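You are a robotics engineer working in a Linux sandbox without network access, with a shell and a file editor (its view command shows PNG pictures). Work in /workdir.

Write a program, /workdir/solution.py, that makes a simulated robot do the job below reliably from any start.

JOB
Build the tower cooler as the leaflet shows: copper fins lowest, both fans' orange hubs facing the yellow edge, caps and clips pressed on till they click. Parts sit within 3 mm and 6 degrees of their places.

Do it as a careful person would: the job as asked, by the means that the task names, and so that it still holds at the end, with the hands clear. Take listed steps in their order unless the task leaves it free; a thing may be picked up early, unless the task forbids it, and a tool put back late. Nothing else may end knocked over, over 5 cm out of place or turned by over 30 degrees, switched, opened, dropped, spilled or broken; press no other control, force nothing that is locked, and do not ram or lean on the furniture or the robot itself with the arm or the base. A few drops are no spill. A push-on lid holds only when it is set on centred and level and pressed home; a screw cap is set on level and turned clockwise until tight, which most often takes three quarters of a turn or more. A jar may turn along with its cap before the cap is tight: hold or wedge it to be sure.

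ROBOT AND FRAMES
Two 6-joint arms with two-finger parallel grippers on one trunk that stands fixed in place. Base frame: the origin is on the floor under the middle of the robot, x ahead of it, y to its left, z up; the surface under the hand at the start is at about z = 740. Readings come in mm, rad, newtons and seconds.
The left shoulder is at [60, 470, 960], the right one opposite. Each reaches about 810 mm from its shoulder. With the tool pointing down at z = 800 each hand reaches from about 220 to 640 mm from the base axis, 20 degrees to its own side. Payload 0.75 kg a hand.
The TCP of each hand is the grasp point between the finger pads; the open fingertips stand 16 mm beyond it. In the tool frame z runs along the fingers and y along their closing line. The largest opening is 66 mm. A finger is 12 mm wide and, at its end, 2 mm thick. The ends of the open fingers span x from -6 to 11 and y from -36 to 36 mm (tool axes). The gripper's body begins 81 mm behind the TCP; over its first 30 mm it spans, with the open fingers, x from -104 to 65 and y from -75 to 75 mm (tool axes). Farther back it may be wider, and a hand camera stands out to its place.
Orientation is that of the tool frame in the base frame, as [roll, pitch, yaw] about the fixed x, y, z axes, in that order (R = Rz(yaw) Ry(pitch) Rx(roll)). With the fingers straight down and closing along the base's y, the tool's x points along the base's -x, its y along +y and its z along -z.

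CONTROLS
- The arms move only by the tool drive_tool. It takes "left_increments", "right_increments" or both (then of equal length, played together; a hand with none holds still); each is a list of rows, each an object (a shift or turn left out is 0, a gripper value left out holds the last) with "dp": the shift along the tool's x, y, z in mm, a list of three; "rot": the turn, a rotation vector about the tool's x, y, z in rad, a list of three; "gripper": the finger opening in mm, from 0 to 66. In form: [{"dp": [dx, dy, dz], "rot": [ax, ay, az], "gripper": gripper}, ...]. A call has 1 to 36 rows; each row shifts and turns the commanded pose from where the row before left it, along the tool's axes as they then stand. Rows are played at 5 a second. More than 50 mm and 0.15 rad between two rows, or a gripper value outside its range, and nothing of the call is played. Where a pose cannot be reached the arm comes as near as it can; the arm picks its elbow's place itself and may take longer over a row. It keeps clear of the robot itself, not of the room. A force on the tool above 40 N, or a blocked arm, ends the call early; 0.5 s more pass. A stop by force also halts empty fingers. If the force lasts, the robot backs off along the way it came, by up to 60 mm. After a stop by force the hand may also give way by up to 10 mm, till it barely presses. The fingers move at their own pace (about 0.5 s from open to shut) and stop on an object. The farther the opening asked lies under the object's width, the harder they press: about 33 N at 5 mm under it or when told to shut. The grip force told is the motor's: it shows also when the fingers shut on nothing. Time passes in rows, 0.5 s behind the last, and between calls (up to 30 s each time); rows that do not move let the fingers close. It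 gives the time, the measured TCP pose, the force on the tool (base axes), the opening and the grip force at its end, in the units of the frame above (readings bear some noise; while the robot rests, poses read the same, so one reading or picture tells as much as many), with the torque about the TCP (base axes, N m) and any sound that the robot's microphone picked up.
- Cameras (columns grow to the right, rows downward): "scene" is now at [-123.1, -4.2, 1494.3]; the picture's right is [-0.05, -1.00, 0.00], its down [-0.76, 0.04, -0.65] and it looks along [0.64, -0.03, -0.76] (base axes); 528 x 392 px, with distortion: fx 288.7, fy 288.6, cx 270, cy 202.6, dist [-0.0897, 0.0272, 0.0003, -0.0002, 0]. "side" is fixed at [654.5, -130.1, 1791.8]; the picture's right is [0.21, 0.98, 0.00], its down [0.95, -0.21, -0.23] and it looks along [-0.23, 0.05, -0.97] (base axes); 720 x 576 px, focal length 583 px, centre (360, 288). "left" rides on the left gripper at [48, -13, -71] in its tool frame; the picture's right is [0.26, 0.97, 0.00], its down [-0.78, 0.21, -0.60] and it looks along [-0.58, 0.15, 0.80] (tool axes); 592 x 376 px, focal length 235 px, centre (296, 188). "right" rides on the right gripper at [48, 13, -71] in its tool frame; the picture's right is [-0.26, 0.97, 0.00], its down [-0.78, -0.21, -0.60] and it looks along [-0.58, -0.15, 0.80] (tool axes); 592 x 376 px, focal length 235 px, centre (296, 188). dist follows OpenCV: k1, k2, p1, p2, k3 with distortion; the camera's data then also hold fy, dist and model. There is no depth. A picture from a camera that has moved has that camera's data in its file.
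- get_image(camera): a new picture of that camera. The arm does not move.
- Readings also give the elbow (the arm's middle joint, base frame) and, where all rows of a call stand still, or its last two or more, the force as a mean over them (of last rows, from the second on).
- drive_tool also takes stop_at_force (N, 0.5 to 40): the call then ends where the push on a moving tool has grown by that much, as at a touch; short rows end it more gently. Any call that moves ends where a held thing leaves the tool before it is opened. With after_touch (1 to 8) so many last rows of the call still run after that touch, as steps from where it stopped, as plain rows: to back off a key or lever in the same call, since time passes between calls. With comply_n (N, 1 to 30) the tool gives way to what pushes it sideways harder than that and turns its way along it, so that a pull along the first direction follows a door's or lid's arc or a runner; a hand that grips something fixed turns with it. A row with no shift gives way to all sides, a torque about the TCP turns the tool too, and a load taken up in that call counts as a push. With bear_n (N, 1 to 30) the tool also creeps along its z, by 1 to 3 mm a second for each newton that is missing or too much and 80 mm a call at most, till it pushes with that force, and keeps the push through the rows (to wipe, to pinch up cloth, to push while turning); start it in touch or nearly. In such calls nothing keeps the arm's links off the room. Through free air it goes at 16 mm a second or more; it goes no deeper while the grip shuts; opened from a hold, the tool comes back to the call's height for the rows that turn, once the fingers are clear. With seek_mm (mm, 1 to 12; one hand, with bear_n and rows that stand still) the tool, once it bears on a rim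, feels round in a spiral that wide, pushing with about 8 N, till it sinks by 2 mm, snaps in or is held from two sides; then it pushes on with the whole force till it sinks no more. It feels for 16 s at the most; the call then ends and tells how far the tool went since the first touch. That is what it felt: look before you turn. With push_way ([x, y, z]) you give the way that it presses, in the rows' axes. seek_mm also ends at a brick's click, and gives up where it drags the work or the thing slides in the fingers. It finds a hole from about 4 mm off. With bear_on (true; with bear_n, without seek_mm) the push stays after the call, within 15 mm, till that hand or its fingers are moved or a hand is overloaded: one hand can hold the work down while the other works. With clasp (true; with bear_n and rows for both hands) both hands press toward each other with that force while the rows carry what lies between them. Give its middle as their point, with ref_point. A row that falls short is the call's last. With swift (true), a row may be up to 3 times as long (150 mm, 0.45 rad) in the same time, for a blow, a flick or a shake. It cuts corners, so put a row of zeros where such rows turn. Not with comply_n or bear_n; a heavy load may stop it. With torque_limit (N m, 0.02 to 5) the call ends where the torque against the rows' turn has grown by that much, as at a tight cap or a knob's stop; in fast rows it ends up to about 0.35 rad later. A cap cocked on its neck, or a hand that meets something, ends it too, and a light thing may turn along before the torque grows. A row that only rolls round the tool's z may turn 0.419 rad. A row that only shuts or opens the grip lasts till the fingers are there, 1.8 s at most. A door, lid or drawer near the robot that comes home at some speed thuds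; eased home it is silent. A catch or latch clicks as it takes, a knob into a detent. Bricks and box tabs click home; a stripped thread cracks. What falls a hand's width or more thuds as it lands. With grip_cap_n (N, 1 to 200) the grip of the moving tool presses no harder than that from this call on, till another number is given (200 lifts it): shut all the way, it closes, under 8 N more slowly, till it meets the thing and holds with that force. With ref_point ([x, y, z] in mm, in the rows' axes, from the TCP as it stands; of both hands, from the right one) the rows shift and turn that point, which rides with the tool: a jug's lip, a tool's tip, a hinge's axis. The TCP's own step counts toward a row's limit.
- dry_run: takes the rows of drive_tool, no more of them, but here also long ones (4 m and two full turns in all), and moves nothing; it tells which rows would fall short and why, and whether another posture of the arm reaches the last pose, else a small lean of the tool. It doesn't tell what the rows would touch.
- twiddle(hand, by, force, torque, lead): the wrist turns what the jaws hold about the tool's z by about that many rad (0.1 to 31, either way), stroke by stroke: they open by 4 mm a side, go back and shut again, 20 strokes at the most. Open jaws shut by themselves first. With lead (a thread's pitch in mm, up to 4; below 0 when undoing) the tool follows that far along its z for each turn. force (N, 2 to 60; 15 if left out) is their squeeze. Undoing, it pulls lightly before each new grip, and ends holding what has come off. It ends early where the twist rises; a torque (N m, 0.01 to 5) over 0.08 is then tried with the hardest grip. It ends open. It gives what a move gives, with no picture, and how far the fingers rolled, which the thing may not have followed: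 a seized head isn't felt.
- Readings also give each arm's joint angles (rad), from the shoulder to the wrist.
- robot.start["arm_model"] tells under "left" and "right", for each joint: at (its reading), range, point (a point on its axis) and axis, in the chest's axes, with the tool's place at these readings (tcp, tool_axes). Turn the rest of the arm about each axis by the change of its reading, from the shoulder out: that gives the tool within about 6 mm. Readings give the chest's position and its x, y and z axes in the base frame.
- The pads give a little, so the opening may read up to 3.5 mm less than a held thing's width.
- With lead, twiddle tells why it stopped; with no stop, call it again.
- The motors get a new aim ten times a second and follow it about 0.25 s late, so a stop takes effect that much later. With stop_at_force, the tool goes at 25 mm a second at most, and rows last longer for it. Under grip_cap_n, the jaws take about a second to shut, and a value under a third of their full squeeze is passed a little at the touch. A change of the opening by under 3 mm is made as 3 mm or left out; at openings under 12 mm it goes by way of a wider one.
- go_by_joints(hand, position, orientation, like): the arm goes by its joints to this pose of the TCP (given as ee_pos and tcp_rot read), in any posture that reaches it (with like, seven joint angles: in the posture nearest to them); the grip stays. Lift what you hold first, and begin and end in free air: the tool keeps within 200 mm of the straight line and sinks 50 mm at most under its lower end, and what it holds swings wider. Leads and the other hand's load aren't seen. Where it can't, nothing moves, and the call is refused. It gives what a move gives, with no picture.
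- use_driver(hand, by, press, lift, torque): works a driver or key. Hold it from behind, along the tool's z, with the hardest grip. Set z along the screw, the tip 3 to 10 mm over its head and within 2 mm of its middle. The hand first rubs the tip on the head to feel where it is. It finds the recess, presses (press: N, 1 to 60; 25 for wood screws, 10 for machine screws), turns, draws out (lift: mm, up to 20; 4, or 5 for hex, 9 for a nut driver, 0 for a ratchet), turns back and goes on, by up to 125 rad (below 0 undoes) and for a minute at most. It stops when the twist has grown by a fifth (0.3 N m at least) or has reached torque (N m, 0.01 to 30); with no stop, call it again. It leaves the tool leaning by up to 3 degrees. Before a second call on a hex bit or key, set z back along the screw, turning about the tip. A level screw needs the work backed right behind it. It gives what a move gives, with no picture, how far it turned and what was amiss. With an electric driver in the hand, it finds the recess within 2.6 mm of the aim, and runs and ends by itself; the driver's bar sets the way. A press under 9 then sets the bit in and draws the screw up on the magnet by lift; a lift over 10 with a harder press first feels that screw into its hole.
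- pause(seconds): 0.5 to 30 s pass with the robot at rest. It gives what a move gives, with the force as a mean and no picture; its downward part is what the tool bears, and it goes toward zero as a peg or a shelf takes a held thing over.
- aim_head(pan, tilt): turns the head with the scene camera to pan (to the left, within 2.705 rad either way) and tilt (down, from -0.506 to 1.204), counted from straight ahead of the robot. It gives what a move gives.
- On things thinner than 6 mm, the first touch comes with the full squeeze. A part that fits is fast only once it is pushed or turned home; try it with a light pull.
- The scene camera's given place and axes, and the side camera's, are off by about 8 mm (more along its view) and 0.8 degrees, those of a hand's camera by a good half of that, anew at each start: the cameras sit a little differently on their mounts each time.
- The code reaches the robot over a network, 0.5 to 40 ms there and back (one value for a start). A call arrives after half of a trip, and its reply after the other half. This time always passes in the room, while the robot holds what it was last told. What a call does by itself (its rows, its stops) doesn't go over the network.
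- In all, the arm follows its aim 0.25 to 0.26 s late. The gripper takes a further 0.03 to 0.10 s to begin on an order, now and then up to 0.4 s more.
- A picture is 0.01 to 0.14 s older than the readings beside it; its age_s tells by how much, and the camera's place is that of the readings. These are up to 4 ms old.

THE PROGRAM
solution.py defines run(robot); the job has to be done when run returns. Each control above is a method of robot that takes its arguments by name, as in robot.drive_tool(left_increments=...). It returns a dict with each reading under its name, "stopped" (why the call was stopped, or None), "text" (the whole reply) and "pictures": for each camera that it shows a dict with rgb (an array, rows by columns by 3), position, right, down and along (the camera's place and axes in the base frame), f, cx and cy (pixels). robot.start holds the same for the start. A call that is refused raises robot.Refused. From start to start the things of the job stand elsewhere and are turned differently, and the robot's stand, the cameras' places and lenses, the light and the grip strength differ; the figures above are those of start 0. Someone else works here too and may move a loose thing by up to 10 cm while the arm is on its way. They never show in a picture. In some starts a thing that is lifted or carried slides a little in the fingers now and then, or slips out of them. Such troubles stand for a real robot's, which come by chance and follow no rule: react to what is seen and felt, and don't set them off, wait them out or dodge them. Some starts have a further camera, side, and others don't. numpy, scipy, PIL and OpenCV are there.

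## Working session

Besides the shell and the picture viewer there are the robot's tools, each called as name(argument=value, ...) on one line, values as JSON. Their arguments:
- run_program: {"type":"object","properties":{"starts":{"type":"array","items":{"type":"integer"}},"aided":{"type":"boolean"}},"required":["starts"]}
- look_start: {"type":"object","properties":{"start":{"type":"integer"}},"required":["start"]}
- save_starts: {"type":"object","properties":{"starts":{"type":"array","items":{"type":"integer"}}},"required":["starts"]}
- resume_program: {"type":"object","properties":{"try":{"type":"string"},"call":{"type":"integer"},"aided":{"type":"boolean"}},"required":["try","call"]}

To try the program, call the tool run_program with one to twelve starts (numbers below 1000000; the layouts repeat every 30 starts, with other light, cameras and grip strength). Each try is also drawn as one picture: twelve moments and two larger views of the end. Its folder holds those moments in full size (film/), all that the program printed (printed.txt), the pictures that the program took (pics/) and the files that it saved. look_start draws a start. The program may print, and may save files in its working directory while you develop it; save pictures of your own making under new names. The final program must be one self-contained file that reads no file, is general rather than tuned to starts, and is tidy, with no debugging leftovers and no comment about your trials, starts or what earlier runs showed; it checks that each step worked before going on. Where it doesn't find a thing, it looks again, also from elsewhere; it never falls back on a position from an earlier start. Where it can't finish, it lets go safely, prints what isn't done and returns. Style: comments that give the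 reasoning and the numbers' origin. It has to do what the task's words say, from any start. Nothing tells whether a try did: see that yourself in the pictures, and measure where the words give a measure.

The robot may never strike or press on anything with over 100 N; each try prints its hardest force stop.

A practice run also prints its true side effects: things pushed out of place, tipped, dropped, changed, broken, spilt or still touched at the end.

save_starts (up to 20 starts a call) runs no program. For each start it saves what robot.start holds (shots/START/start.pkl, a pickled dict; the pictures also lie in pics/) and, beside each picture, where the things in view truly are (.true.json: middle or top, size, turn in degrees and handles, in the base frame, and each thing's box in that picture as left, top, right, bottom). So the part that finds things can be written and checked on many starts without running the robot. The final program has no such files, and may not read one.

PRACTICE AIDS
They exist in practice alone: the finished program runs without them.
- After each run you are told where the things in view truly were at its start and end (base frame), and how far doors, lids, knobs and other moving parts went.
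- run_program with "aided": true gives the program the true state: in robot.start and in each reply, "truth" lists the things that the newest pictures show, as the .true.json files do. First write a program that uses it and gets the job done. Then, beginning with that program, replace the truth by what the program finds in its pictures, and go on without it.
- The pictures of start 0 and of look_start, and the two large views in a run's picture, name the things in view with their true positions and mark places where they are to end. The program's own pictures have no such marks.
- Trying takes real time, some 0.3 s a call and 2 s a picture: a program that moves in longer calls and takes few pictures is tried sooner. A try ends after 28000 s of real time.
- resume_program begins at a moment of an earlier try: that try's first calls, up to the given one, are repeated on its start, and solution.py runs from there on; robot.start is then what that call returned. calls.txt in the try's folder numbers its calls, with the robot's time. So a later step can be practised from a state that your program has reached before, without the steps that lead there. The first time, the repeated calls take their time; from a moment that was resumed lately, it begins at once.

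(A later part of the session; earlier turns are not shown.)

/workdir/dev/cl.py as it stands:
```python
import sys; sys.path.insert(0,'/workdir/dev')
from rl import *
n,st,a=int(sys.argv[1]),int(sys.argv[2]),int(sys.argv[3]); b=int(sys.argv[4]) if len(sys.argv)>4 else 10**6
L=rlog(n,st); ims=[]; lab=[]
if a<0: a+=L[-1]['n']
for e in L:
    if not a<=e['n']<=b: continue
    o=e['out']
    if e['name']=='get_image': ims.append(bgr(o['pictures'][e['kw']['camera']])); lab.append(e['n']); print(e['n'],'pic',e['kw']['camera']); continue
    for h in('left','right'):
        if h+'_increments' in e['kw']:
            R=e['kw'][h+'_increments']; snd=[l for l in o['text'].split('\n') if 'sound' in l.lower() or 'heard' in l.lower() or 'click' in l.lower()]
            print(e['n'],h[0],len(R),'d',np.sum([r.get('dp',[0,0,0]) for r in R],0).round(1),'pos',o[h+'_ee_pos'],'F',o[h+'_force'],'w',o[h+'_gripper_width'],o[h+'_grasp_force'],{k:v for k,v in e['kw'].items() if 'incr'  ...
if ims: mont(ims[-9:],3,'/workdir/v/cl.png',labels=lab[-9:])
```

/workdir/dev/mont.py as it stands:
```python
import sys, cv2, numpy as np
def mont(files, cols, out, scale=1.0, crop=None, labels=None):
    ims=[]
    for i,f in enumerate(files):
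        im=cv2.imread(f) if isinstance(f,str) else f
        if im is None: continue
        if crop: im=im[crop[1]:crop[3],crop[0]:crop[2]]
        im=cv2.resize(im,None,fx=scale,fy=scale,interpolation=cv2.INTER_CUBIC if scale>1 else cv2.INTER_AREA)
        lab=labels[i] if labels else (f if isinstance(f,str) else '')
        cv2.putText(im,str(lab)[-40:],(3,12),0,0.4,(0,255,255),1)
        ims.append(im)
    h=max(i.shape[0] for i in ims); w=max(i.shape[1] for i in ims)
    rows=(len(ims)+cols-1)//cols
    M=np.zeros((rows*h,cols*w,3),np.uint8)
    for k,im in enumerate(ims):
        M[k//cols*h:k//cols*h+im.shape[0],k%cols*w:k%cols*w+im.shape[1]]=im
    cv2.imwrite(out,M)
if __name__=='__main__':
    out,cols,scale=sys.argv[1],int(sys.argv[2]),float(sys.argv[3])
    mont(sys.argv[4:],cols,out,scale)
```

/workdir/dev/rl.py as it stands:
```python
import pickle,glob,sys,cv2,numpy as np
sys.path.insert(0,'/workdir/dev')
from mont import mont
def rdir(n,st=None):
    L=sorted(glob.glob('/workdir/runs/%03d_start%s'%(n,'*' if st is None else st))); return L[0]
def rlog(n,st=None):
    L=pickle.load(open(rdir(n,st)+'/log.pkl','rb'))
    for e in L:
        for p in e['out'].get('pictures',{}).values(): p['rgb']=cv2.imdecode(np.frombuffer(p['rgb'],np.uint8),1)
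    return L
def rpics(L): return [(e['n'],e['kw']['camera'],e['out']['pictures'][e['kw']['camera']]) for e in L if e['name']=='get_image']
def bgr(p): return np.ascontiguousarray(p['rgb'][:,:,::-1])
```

run_program(starts=[18,27], aided=true)

```text
start 18: the program ran to its end; ended at 246 s after 160 calls; force stops 0; side effects: none; picture: runs/019_start18/film.png
truly, at the start (base frame, mm): cooler core middle [380.0, 10.0, 796.0], turned 2.0 degrees; fan cradle middle [357.0, -134.0, 751.0], turned 97.0 degrees; copper fin pack middle [502.0, 204.0, 759.0], turned -104.0 degrees; copper fin pack middle [601.0, 291.0, 759.0], turned -104.0 degrees; aluminium fin pack middle [455.0, 327.0, 759.0], turned -104.0 degrees; aluminium fin pack middle [575.0, 186.0, 759.0], turned -104.0 degrees; aluminium fin pack middle [429.0, 222.0, 759.0], turned -104.0 degrees; aluminium fin pack middle [528.0, 309.0, 759.0], turned -104.0 degrees; top cover middle [678.0, -308.0, 744.0], turned 131.0 degrees; cooler fan middle [642.0, -133.0, 780.0], turned -156.0 degrees; cooler fan middle [568.0, -10.0, 780.0], turned -160.0 degrees; pipe cap middle [667.0, -275.0, 754.0], turned 30.0 degrees; pipe cap middle [576.0, -134.0, 746.0], turned -103.0 degrees; pipe cap middle [482.0, -120.0, 746.0], turned -153.0 degrees; pipe cap middle [618.0, 38.0, 746.0], turned -175.0 degrees; fan clip middle [464.0, -379.0, 750.0], turned -59.0 degrees
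truly, at the end (base frame, mm): cooler core middle [343.0, -10.0, 796.0], turned 7.0 degrees; fan cradle middle [343.0, -10.0, 779.0], turned 6.0 degrees; copper fin pack middle [343.0, -10.0, 788.0], turned 7.0 degrees; copper fin pack middle [344.0, -10.0, 797.0], turned 7.0 degrees; aluminium fin pack middle [455.0, 327.0, 759.0], turned -104.0 degrees; aluminium fin pack middle [575.0, 186.0, 759.0], turned -104.0 degrees; aluminium fin pack middle [391.0, 171.0, 751.0], turned -57.0 degrees; aluminium fin pack middle [528.0, 309.0, 759.0], turned -104.0 degrees; top cover middle [678.0, -308.0, 744.0], turned 131.0 degrees; cooler fan middle [642.0, -133.0, 780.0], turned -156.0 degrees; cooler fan middle [568.0, -10.0, 780.0], turned -160.0 degrees; pipe cap middle [667.0, -275.0, 754.0], turned 30.0 degrees; pipe cap middle [576.0, -134.0, 746.0], turned -103.0 degrees; pipe cap middle [482.0, -120.0, 746.0], turned -153.0 degrees; pipe cap middle [618.0, 38.0, 746.0], turned -175.0 degrees; fan clip middle [464.0, -379.0, 750.0], turned -59.0 degrees
re cradle 0.89 321 [-1.36  0.1  -0.54  0.09  0.15 -0.22]
   measure cradle 0.83 292 [-0.13 -0.11 -0.18 -0.   -0.09 -0.  ]
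   pick cradle right pitch 0 skew 0 miss [-0.36 -0.05  0.28] width 43.0 44.1
   load cradle 0.73 257 [ 0.15  0.05  0.51  0.28 -0.38 -0.33]
   vantage 1.1330155944838691 [ -0. -75.   0.]
   load cradle 0.75 259 [ 0.21 -0.02 -0.12  0.12  0.68 -0.08]
   measure core 0.9 117 [-0.56 -0.3   0.04 -0.05  0.07 -0.14]
   aim h 4.5 miss [-0.33  0.18  5.78]
   thread -13.008022266430885 [-0.68 -0.15 -0.   -0.29 -0.11 -0.01]
   seated -0.24185202312844467 [-1.27  0.34  0.    0.03 -0.18  0.25]
copper 107
   measure copper 0.88 208 [ 0.4  -1.67  0.79  0.02  0.06  0.08]
   measure copper 0.92 207 [ 0.11 -0.13 -0.4   0.04  0.03  0.03]
   pick copper left pitch 0 skew 0 miss [-0.06 -1.09  0.31] width 43.0 44.1
   load copper 0.89 189 [ 0.65  0.07  0.11  0.25 -0.07  0.19]
   vantage 0.8552450157974738 [25.   50.   -0.01]
   load copper 0.81 189 [-0.04 -0.06 -0.37  0.01  0.25 -0.03]
   measure core 0.79 244 [1.62 1.66 1.44 0.36 0.39 0.19]
   aim h 6 miss [-0.1   0.29  5.06]
   thread -13.254162513286133 [ 0.26  0.27 -0.    0.02 -0.17 -0.17]
   seated 0.09498405460556114 [-0.75 -0.92 -0.    0.35 -0.24  0.05]
copper 128
   measure copper 0.87 208 [ 0.57 -2.67  0.22  0.09 -0.11  0.14]
   measure copper 0.92 207 [ 0.06 -0.03 -0.45  0.04  0.07  0.06]
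   pick copper left pitch 0 skew 0 miss [-0.31  2.09 -2.38] width 43.0 44.1
   load copper 0.91 189 [0.39 0.14 0.04 0.81 0.48 0.09]
   vantage 0.8706008314203029 [25.   49.99  0.4 ]
   load copper 0.81 189 [ 0.06 -0.   -0.13  0.25 -0.3   0.07]
   measure core 0.77 252 [ 0.01  0.16  0.35  0.   -0.12  0.12]
   aim h 4.5 miss [-0.09 -0.31  5.15]
   thread -10.285248348166988 [-0.05  0.5  -0.    0.42 -0.14 -0.05]
   seated 0.9048716992672325 [-1.16 -0.84 -0.    0.28 -0.19 -0.04]
aluminium 149
   measure aluminium 0.88 208 [ 0.69 -1.86  0.61  0.   -0.05  0.25]
   measure aluminium 0.93 208 [-0.1  -0.01 -0.4   0.03  0.03  0.06]
   pick aluminium left pitch 0 skew 0 miss [-0.56  0.51 -0.22] width 43.0 44.1
   load aluminium 0.92 189 [ 0.41  0.04 -0.03  0.23  0.41  0.25]
   vantage 0.8879674454929247 [25.   50.    0.32]
^^^^^^^^^^^^^^^^^^^^^^^^^^^^^^^^^^^^^^^
  File "solution.py", line 619, in drive
    raise Trouble("%s arm stopped: %s" % (self.side, self.reply["stopped"]))
<run_path>.Trouble: left arm stopped: stopped in row 12 (left hand): the held thing left the tool; the commanded pose is now the measured one

cpu 17

start 27: the program ran to its end; ended at 184 s after 117 calls; force stops 0; side effects: none; picture: runs/019_start27/film.png
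truly, at the start (base frame, mm): cooler core middle [546.0, 22.0, 796.0], turned -179.0 degrees; fan cradle middle [453.0, -144.0, 751.0], turned -92.0 degrees; copper fin pack middle [393.0, 164.0, 759.0], turned -97.0 degrees; copper fin pack middle [481.0, 261.0, 759.0], turned -97.0 degrees; aluminium fin pack middle [332.0, 281.0, 759.0], turned -97.0 degrees; aluminium fin pack middle [467.0, 154.0, 759.0], turned -97.0 degrees; aluminium fin pack middle [318.0, 174.0, 759.0], turned -97.0 degrees; aluminium fin pack middle [407.0, 271.0, 759.0], turned -97.0 degrees; top cover middle [389.0, -5.0, 744.0], turned -129.0 degrees; cooler fan middle [578.0, -168.0, 780.0], turned -45.0 degrees; cooler fan middle [587.0, -362.0, 780.0], turned -31.0 degrees; pipe cap middle [290.0, -203.0, 746.0], turned -142.0 degrees; pipe cap middle [375.0, -332.0, 746.0], turned -95.0 degrees; pipe cap middle [651.0, -217.0, 746.0], turned 131.0 degrees; pipe cap middle [598.0, -280.0, 746.0], turned -111.0 degrees; fan clip middle [429.0, -278.0, 754.0], turned 87.0 degrees
truly, at the end (base frame, mm): cooler core middle [511.0, -10.0, 796.0], turned -159.0 degrees; fan cradle middle [309.0, -278.0, 751.0], turned 180.0 degrees; copper fin pack middle [393.0, 164.0, 759.0], turned -97.0 degrees; copper fin pack middle [481.0, 261.0, 759.0], turned -97.0 degrees; aluminium fin pack middle [332.0, 281.0, 759.0], turned -97.0 degrees; aluminium fin pack middle [467.0, 154.0, 759.0], turned -97.0 degrees; aluminium fin pack middle [318.0, 174.0, 759.0], turned -97.0 degrees; aluminium fin pack middle [407.0, 271.0, 759.0], turned -97.0 degrees; top cover middle [550.0, -255.0, 744.0], turned -100.0 degrees; cooler fan middle [578.0, -168.0, 780.0], turned -45.0 degrees; cooler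 fan middle [587.0, -362.0, 780.0], turned -31.0 degrees; pipe cap middle [290.0, -203.0, 746.0], turned -142.0 degrees; pipe cap middle [375.0, -332.0, 746.0], turned -95.0 degrees; pipe cap middle [651.0, -217.0, 746.0], turned 131.0 degrees; pipe cap middle [598.0, -280.0, 746.0], turned -111.0 degrees; fan clip middle [429.0, -278.0, 754.0], turned 87.0 degrees
survey 40 10 s 16
route 2400 -> 116 [('r', array([ 398., -130.])), ('l', array([330.,  -8.]))]
   measure cradle 0.89 320 [ 0.16 -0.5  -0.36  0.16  0.02  0.01]
   measure cradle 0.85 256 [-0.11 -0.06  0.07  0.04 -0.09  0.01]
   pick cradle right pitch 0 skew 0 miss [-0.64 -0.12  0.43] width 43.3 44.1
   load cradle 0.78 221 [-0.65 -0.14  0.37  0.02  0.2   0.46]
   put miss [0.28 1.12 0.57]
   measure cover 0.96 205 [ 0.2  -0.01 -0.74 -0.04  0.01  0.07]
   measure cover 0.87 204 [ 0.09 -0.16  0.02 -0.01 -0.04  0.07]
   pick cover right pitch 0 skew 0 miss [-0.25  0.52 -0.66] width 42.9 44.1
   load cover 0.79 185 [ 0.14 -0.08  0.32 -0.12  0.01  0.11]
   put miss [-2.78  0.33 -0.78]
   measure clip 0.76 257 [ 0.39 -0.13  0.3   0.04 -0.64  0.6 ]
   measure clip 0.77 214 [-6.65  3.45  0.39  0.23  1.44  3.49]
   pick clip right pitch 0 skew 0 miss [ 0.21  0.59 -0.28] width 23.7 24
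   load clip 0.58 150 [-0.96 -0.21 -0.07  0.69 -0.79  1.49]
   put miss [-1.45 -0.48 -3.33]
   measure core 0.79 631 [-0.9  -1.13 -0.27  0.29 -0.04 -0.07]
   measure core 0.82 526 [ 0.25 -0.12 -0.07 -0.05 -0.04  0.12]
   pick core right pitch 29 skew 0 miss [1.45 1.1  0.66] width 5.9 6
right arm stopped: stopped in row 8 (right hand): the held thing left the tool; the commanded pose is now the measured one
   measure core 0.8 534 [-14.42 -17.87  -0.47   0.02  -0.1   16.53]
route 2400 -> 38 [('r', array([ 413., -111.])), ('l', array([351.,  -9.]))]
   measure core 0.83 563 [ 1.07  0.25  0.51  0.01  0.02 -0.08]
   measure core 0.85 405 [-0.2   0.1  -0.01  0.   -0.    0.14]
   pick core right pitch 35 skew 0 miss [-3.81  0.12 -2.89] width 40.0 39
right arm stopped: stopped in row 4 (right hand): the held thing left the tool; the commanded pose is now the measured one
   measure core 0.47 587 [-27.18  -0.94  -0.66   0.48  -0.09   0.39]
route 635 -> 33 [('r', array([402., -92.])), ('l', array([350.,  -7.]))]
   measure core 0.29 743 [-16.01  -0.47  -0.93   0.46   0.12  -0.05]
solution.py", line 1581, in haul
    self.reach_for(arm, core, grip, above=ROD_TOP - 15)
    ~~~~~~~~~~~~~~^^^^^^^^^^^^^^^^^^^^^^^^^^^^^^^^^^^^^
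  File "solution.py", line 1332, in reach_for
    raise Trouble("the %s is not where it was" % part.kind)
<run_path>.Trouble: the core is not where it was

cpu 14
```

```bash
cd /workdir; python dev/cl.py 19 18 155 | cut -c1-250; python dev/cl.py 19 27 88 | cut -c1-220; cat runs/019_start18/printed.txt | head -24
```

```text
155 l 1 d [1.  0.  8.6] pos [428.2, 218.3, 778.2] F [-2.3, 1.4, 0.2] w 58.0 0.0   
156 l 1 d [ 1.3 -2.6  5.2] pos [428.0, 218.0, 774.5] F [-1.0, 0.6, 1.1] w 58.0 0.1   
157 l 4 d [0. 0. 0.] pos [427.6, 217.9, 774.2] F [-0.8, 1.4, 2.1] w 43.0 27.5   
158 l 7 d [ -3.6   6.1 -36.5] pos [427.3, 218.0, 798.4] F [0.3, -0.2, -1.7] w 43.0 27.8   
159 pic left
160 l 28 d [ -54.9 -158.9  -67.2] pos [396.9, 151.1, 898.6] F [-0.6, 1.1, 0.6] w 0.0 22.1  stopped in row 12 (left hand): the held thing left the tool; the commanded pose is now the measured one ['heard: thud']
88 pic right
89 r 6 d [-27.2  -3.7  52.5] pos [509.6, 23.5, 888.3] F [-4.4, -5.8, -0.7] w 14.4 0.1   
90 pic right
91 r 1 d [2.4 2.  6.8] pos [512.0, 26.2, 882.5] F [-3.6, -4.6, -0.6] w 14.4 0.1   
92 r 12 d [48.5  0.8 76.5] pos [510.8, 25.7, 795.4] F [0.4, -0.4, 1.7] w 14.4 0.1   
93 r 1 d [-3.2  0.3 -2.6] pos [509.5, 25.8, 790.7] F [2.3, 4.2, -1.5] w 14.4 0.1   
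94 r 4 d [0. 0. 0.] pos [510.2, 24.7, 790.5] F [1.1, 0.4, -0.1] w 5.9 21.4   
95 r 2 d [-23.6   3.5 -19.6] pos [510.0, 24.4, 790.8] F [-1.9, -1.3, -9.3] w 5.9 20.6   
96 r 8 d [ 61.7 -16.6 -12.9] pos [473.6, -10.7, 791.6] F [0.0, 1.5, -0.6] w 0.0 16.4  stopped in row 8 (right hand): the held thing left the tool; the commanded pose is now the measured one 
97 r 2 d [-0.5 -2.1  0. ] pos [473.9, -10.8, 791.5] F [0.6, 0.7, -0.3] w 0.0 16.4   
98 r 4 d [0. 0. 0.] pos [474.9, -11.5, 791.7] F [0.4, 0.4, -0.7] w 15.2 0.1   
99 r 11 d [ -51.1    0.8 -106.1] pos [463.0, -18.6, 894.8] F [-0.4, 0.3, -2.4] w 15.2 0.1   
100 pic right
101 r 5 d [-0.2  5.5  8.8] pos [468.1, -8.6, 906.7] F [-1.5, -1.3, 1.3] w 55.1 0.1   
102 pic right
103 r 6 d [-27.1  -3.8  52.8] pos [516.1, 5.8, 877.2] F [-4.5, -4.3, 0.2] w 55.1 0.1   
104 pic right
105 r 1 d [9.7 0.5 8.6] pos [516.1, 5.5, 867.7] F [-2.1, -2.8, 1.0] w 55.1 0.1   
106 r 12 d [47.4  3.5 67. ] pos [516.9, 6.7, 787.0] F [-0.7, -1.1, 2.2] w 55.1 0.0   
107 r 1 d [7.4 1.4 4.8] pos [516.8, 7.1, 783.9] F [-1.8, -2.5, 5.5] w 55.1 0.0   
108 r 4 d [0. 0. 0.] pos [516.9, 6.9, 783.8] F [-1.9, -1.7, 7.3] w 40.0 20.7   
109 r 2 d [-25.1   5.7 -16.5] pos [516.8, 7.0, 783.9] F [-5.8, -6.0, -2.8] w 40.0 21.3   
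110 r 8 d [ 57.1 -28.9 -17.2] pos [475.4, -15.8, 783.2] F [10.5, 14.8, 0.0] w 40.0 21.1   
111 r 8 d [ 39.4 -23.7 -24.7] pos [447.6, -27.8, 775.8] F [1.6, 0.7, 0.7] w 24.1 21.1  stopped in row 4 (right hand): the held thing left the tool; the commanded pose is now the measured one 
112 r 2 d [10.9 -0.4  5.8] pos [447.8, -27.8, 775.7] F [1.1, -1.5, 4.2] w 24.1 20.6   
113 r 4 d [0. 0. 0.] pos [447.8, -27.3, 775.8] F [0.2, 1.2, -0.2] w 54.8 0.1   
114 r 11 d [ -69.7    2.3 -106.4] pos [433.6, -33.7, 879.3] F [0.1, -0.2, -2.7] w 54.8 0.0   
115 pic right
116 r 9 d [ -5.6 -11.5 -21.9] pos [434.9, -37.8, 923.1] F [-3.4, -4.7, -0.2] w 54.8 0.0   
117 pic right
survey 40 11 s 16
route 151 -> 28 [('l', array([358.,  39.])), ('r', array([333.,  -4.]))]
   measure core 0.75 774 [ 0.33  0.47 -0.41 -0.07  0.64  0.12]
   measure core 0.71 700 [ 0.76 -0.23 -0.04  0.05 -0.    0.15]
   pick core left pitch 0 skew 0 miss [ 0.58 -0.77 -1.74] width 40.0 39
   measure core 0.73 708 [ 1.81 -0.16  0.26 -0.18  0.68 -2.59]
   measure core 0.86 700 [-1.27 -0.62 -0.89 -0.12 -0.57  0.09]
   measure core 0.85 616 [ 0.57 -0.53 -0.2  -0.07 -0.02 -0.11]
   pick core right pitch 15 skew 0 miss [-2.2   0.61 -5.62] width 39.8 39
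   measure core 0.85 684 [24.07  3.69  0.06 -0.41  0.03  4.24]
route 49 -> 13 [('r', array([338.,  -8.]))]
   measure core 0.84 784 [ 0.7   0.34 -0.04  0.09 -0.11 -0.01]
   measure core 0.85 730 [ 0.05 -0.17 -0.05 -0.02  0.04 -0.04]
   pick core right pitch 0 skew 0 miss [-1.08 -0.12 -1.48] width 40.0 39
   measure core 0.85 742 [ 0.99 -0.31  0.07 -0.34 -0.03  0.66]
route 0 -> -10 []
cradle 86
   measure cradle 0.89 321 [-1.36  0.1  -0.54  0.09  0.15 -0.22]
   measure cradle 0.83 292 [-0.13 -0.11 -0.18 -0.   -0.09 -0.  ]
   pick cradle right pitch 0 skew 0 miss [-0.36 -0.05  0.28] width 43.0 44.1
   load cradle 0.73 257 [ 0.15  0.05  0.51  0.28 -0.38 -0.33]
   vantage 1.1330155944838691 [ -0. -75.   0.]
   load cradle 0.75 259 [ 0.21 -0.02 -0.12  0.12  0.68 -0.08]
   measure core 0.9 117 [-0.56 -0.3   0.04 -0.05  0.07 -0.14]
```

View /workdir/v/cl.png

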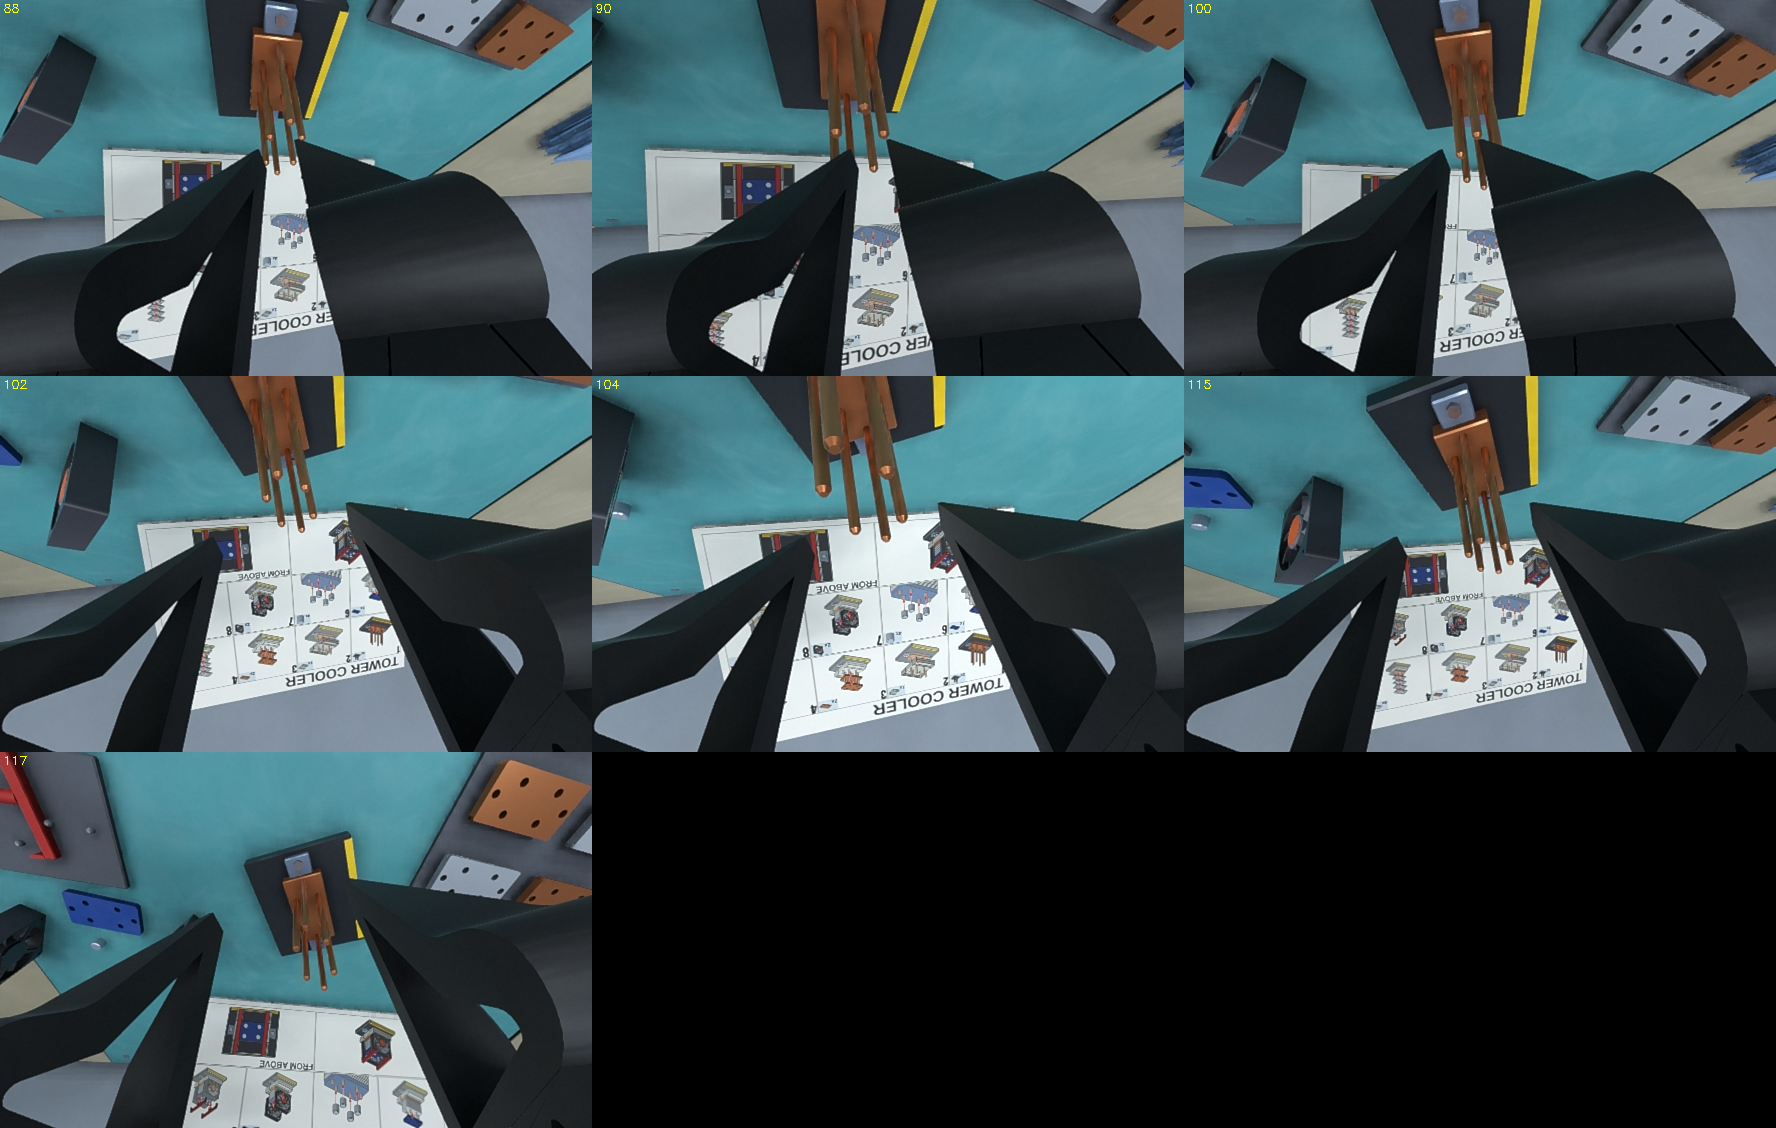

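View /workdir/runs/019_start18/film.png

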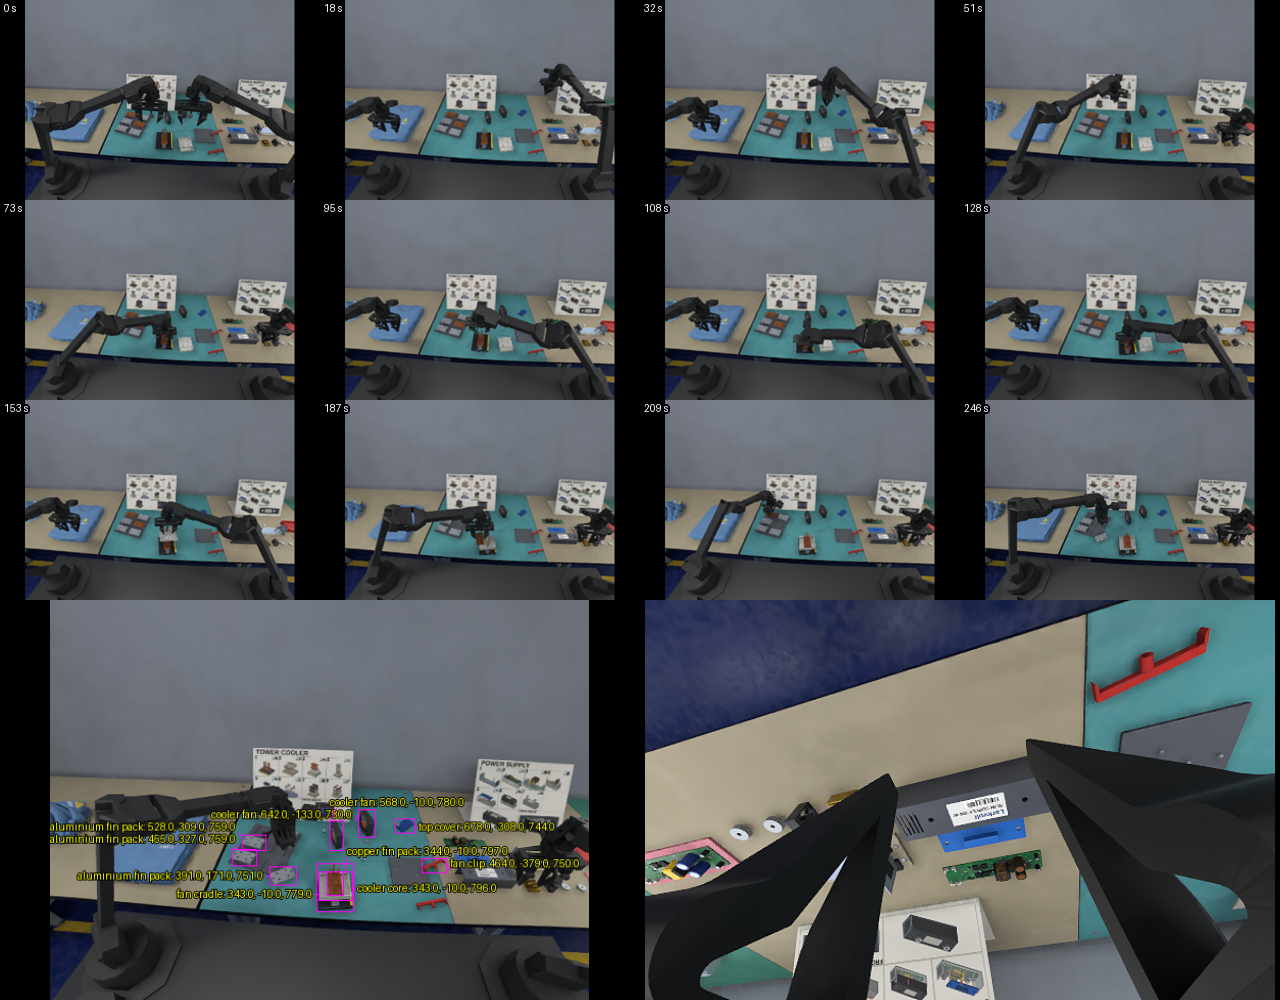

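```bash
cd /workdir
python - <<'E'
import sys; sys.path.insert(0,'/workdir/dev')
from rl import *
L=rlog(19,18)
for t in [e for e in L if e['out'].get('truth')][-1]['out']['truth']: print(t)
print(L[-1]['out']['text'])
E
```

```text
{'name': 'cooler core', 'centre': [343.0, -10.0, 796.0], 'size': [130.0, 110.0, 112.0], 'yaw': 7.0, 'tilt': 0, 'foot_top_z': [740.0, 852.0]}
{'name': 'fan cradle', 'centre': [343.0, -10.0, 779.0], 'size': [88.0, 102.0, 22.0], 'yaw': 6.0, 'tilt': 0, 'foot_top_z': [768.0, 790.0]}
{'name': 'copper fin pack', 'centre': [343.0, -10.0, 788.0], 'size': [80.0, 44.0, 8.0], 'yaw': 7.0, 'tilt': 0, 'foot_top_z': [784.0, 792.0]}
{'name': 'copper fin pack', 'centre': [344.0, -10.0, 797.0], 'size': [80.0, 44.0, 8.0], 'yaw': 7.0, 'tilt': 0, 'foot_top_z': [792.0, 801.0]}
{'name': 'aluminium fin pack', 'centre': [455.0, 327.0, 759.0], 'size': [80.0, 44.0, 8.0], 'yaw': -104.0, 'tilt': 0, 'foot_top_z': [755.0, 763.0]}
{'name': 'aluminium fin pack', 'centre': [575.0, 186.0, 759.0], 'size': [80.0, 44.0, 8.0], 'yaw': -104.0, 'tilt': 0, 'foot_top_z': [755.0, 763.0]}
{'name': 'aluminium fin pack', 'centre': [391.0, 171.0, 751.0], 'size': [80.0, 44.0, 8.0], 'yaw': -57.0, 'tilt': 9, 'foot_top_z': [740.0, 762.0]}
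{'name': 'aluminium fin pack', 'centre': [528.0, 309.0, 759.0], 'size': [80.0, 44.0, 8.0], 'yaw': -104.0, 'tilt': 0, 'foot_top_z': [755.0, 763.0]}
{'name': 'top cover', 'centre': [678.0, -308.0, 744.0], 'size': [80.0, 44.0, 8.0], 'yaw': 131.0, 'tilt': 0, 'foot_top_z': [740.0, 748.0]}
{'name': 'cooler fan', 'centre': [642.0, -133.0, 780.0], 'size': [80.0, 25.0, 80.0], 'yaw': -156.0, 'tilt': 0, 'foot_top_z': [740.0, 820.0]}
{'name': 'cooler fan', 'centre': [568.0, -10.0, 780.0], 'size': [80.0, 25.0, 80.0], 'yaw': -160.0, 'tilt': 0, 'foot_top_z': [740.0, 820.0]}
{'name': 'pipe cap', 'centre': [667.0, -275.0, 754.0], 'size': [12.0, 12.0, 12.0], 'yaw': 30.0, 'tilt': 3, 'foot_top_z': [748.0, 761.0]}
{'name': 'pipe cap', 'centre': [576.0, -134.0, 746.0], 'size': [12.0, 12.0, 12.0], 'yaw': -103.0, 'tilt': 0, 'foot_top_z': [740.0, 752.0]}
{'name': 'pipe cap', 'centre': [482.0, -120.0, 746.0], 'size': [12.0, 12.0, 12.0], 'yaw': -153.0, 'tilt': 0, 'foot_top_z': [740.0, 752.0]}
{'name': 'pipe cap', 'centre': [618.0, 38.0, 746.0], 'size': [12.0, 12.0, 12.0], 'yaw': -175.0, 'tilt': 0, 'foot_top_z': [740.0, 752.0]}
{'name': 'fan clip', 'centre': [464.0, -379.0, 750.0], 'size': [12.0, 103.0, 24.0], 'yaw': -59.0, 'tilt': 90, 'foot_top_z': [739.0, 761.0]}
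clock: 245.8
left_ee_pos: [396.9, 151.1, 898.6]
left_tcp_rot: [-3.103, 0.026, 1.985]
left_force: [-0.6, 1.1, 0.6]
left_torque: [0.02, -0.06, 0.01]
left_gripper_width: 0.0
left_grasp_force: 22.1
left_joint angles: [0.738, 0.442, 0.0, 1.496, 0.049, 1.197, -0.436]
left_elbow: [195.0, 347.0, 1205.8]
right_ee_pos: [265.0, -524.0, 961.4]
right_tcp_rot: [-3.086, 0.009, -3.049]
right_force: [0.3, -0.3, 0.0]
right_torque: [-0.03, 0.0, 0.0]
right_gripper_width: 53.0
right_grasp_force: 0.1
right_joint angles: [-0.209, -0.454, 0.0, 2.346, -0.054, 1.225, -0.283]
right_elbow: [-16.1, -454.0, 1256.0]
left joints allow a turn about the tool's z of: [2.618, -3.491]
chest position: [-0.1, 0.1, 960.0]
chest axes: [[1.0, 0.0, 0.0], [0.0, 1.0, 0.0], [0.0, 0.0, 1.0]]
head pan, tilt: [0.065, 0.728]
heard: thud
stopped in row 12 (left hand): the held thing left the tool; the commanded pose is now the measured one
```

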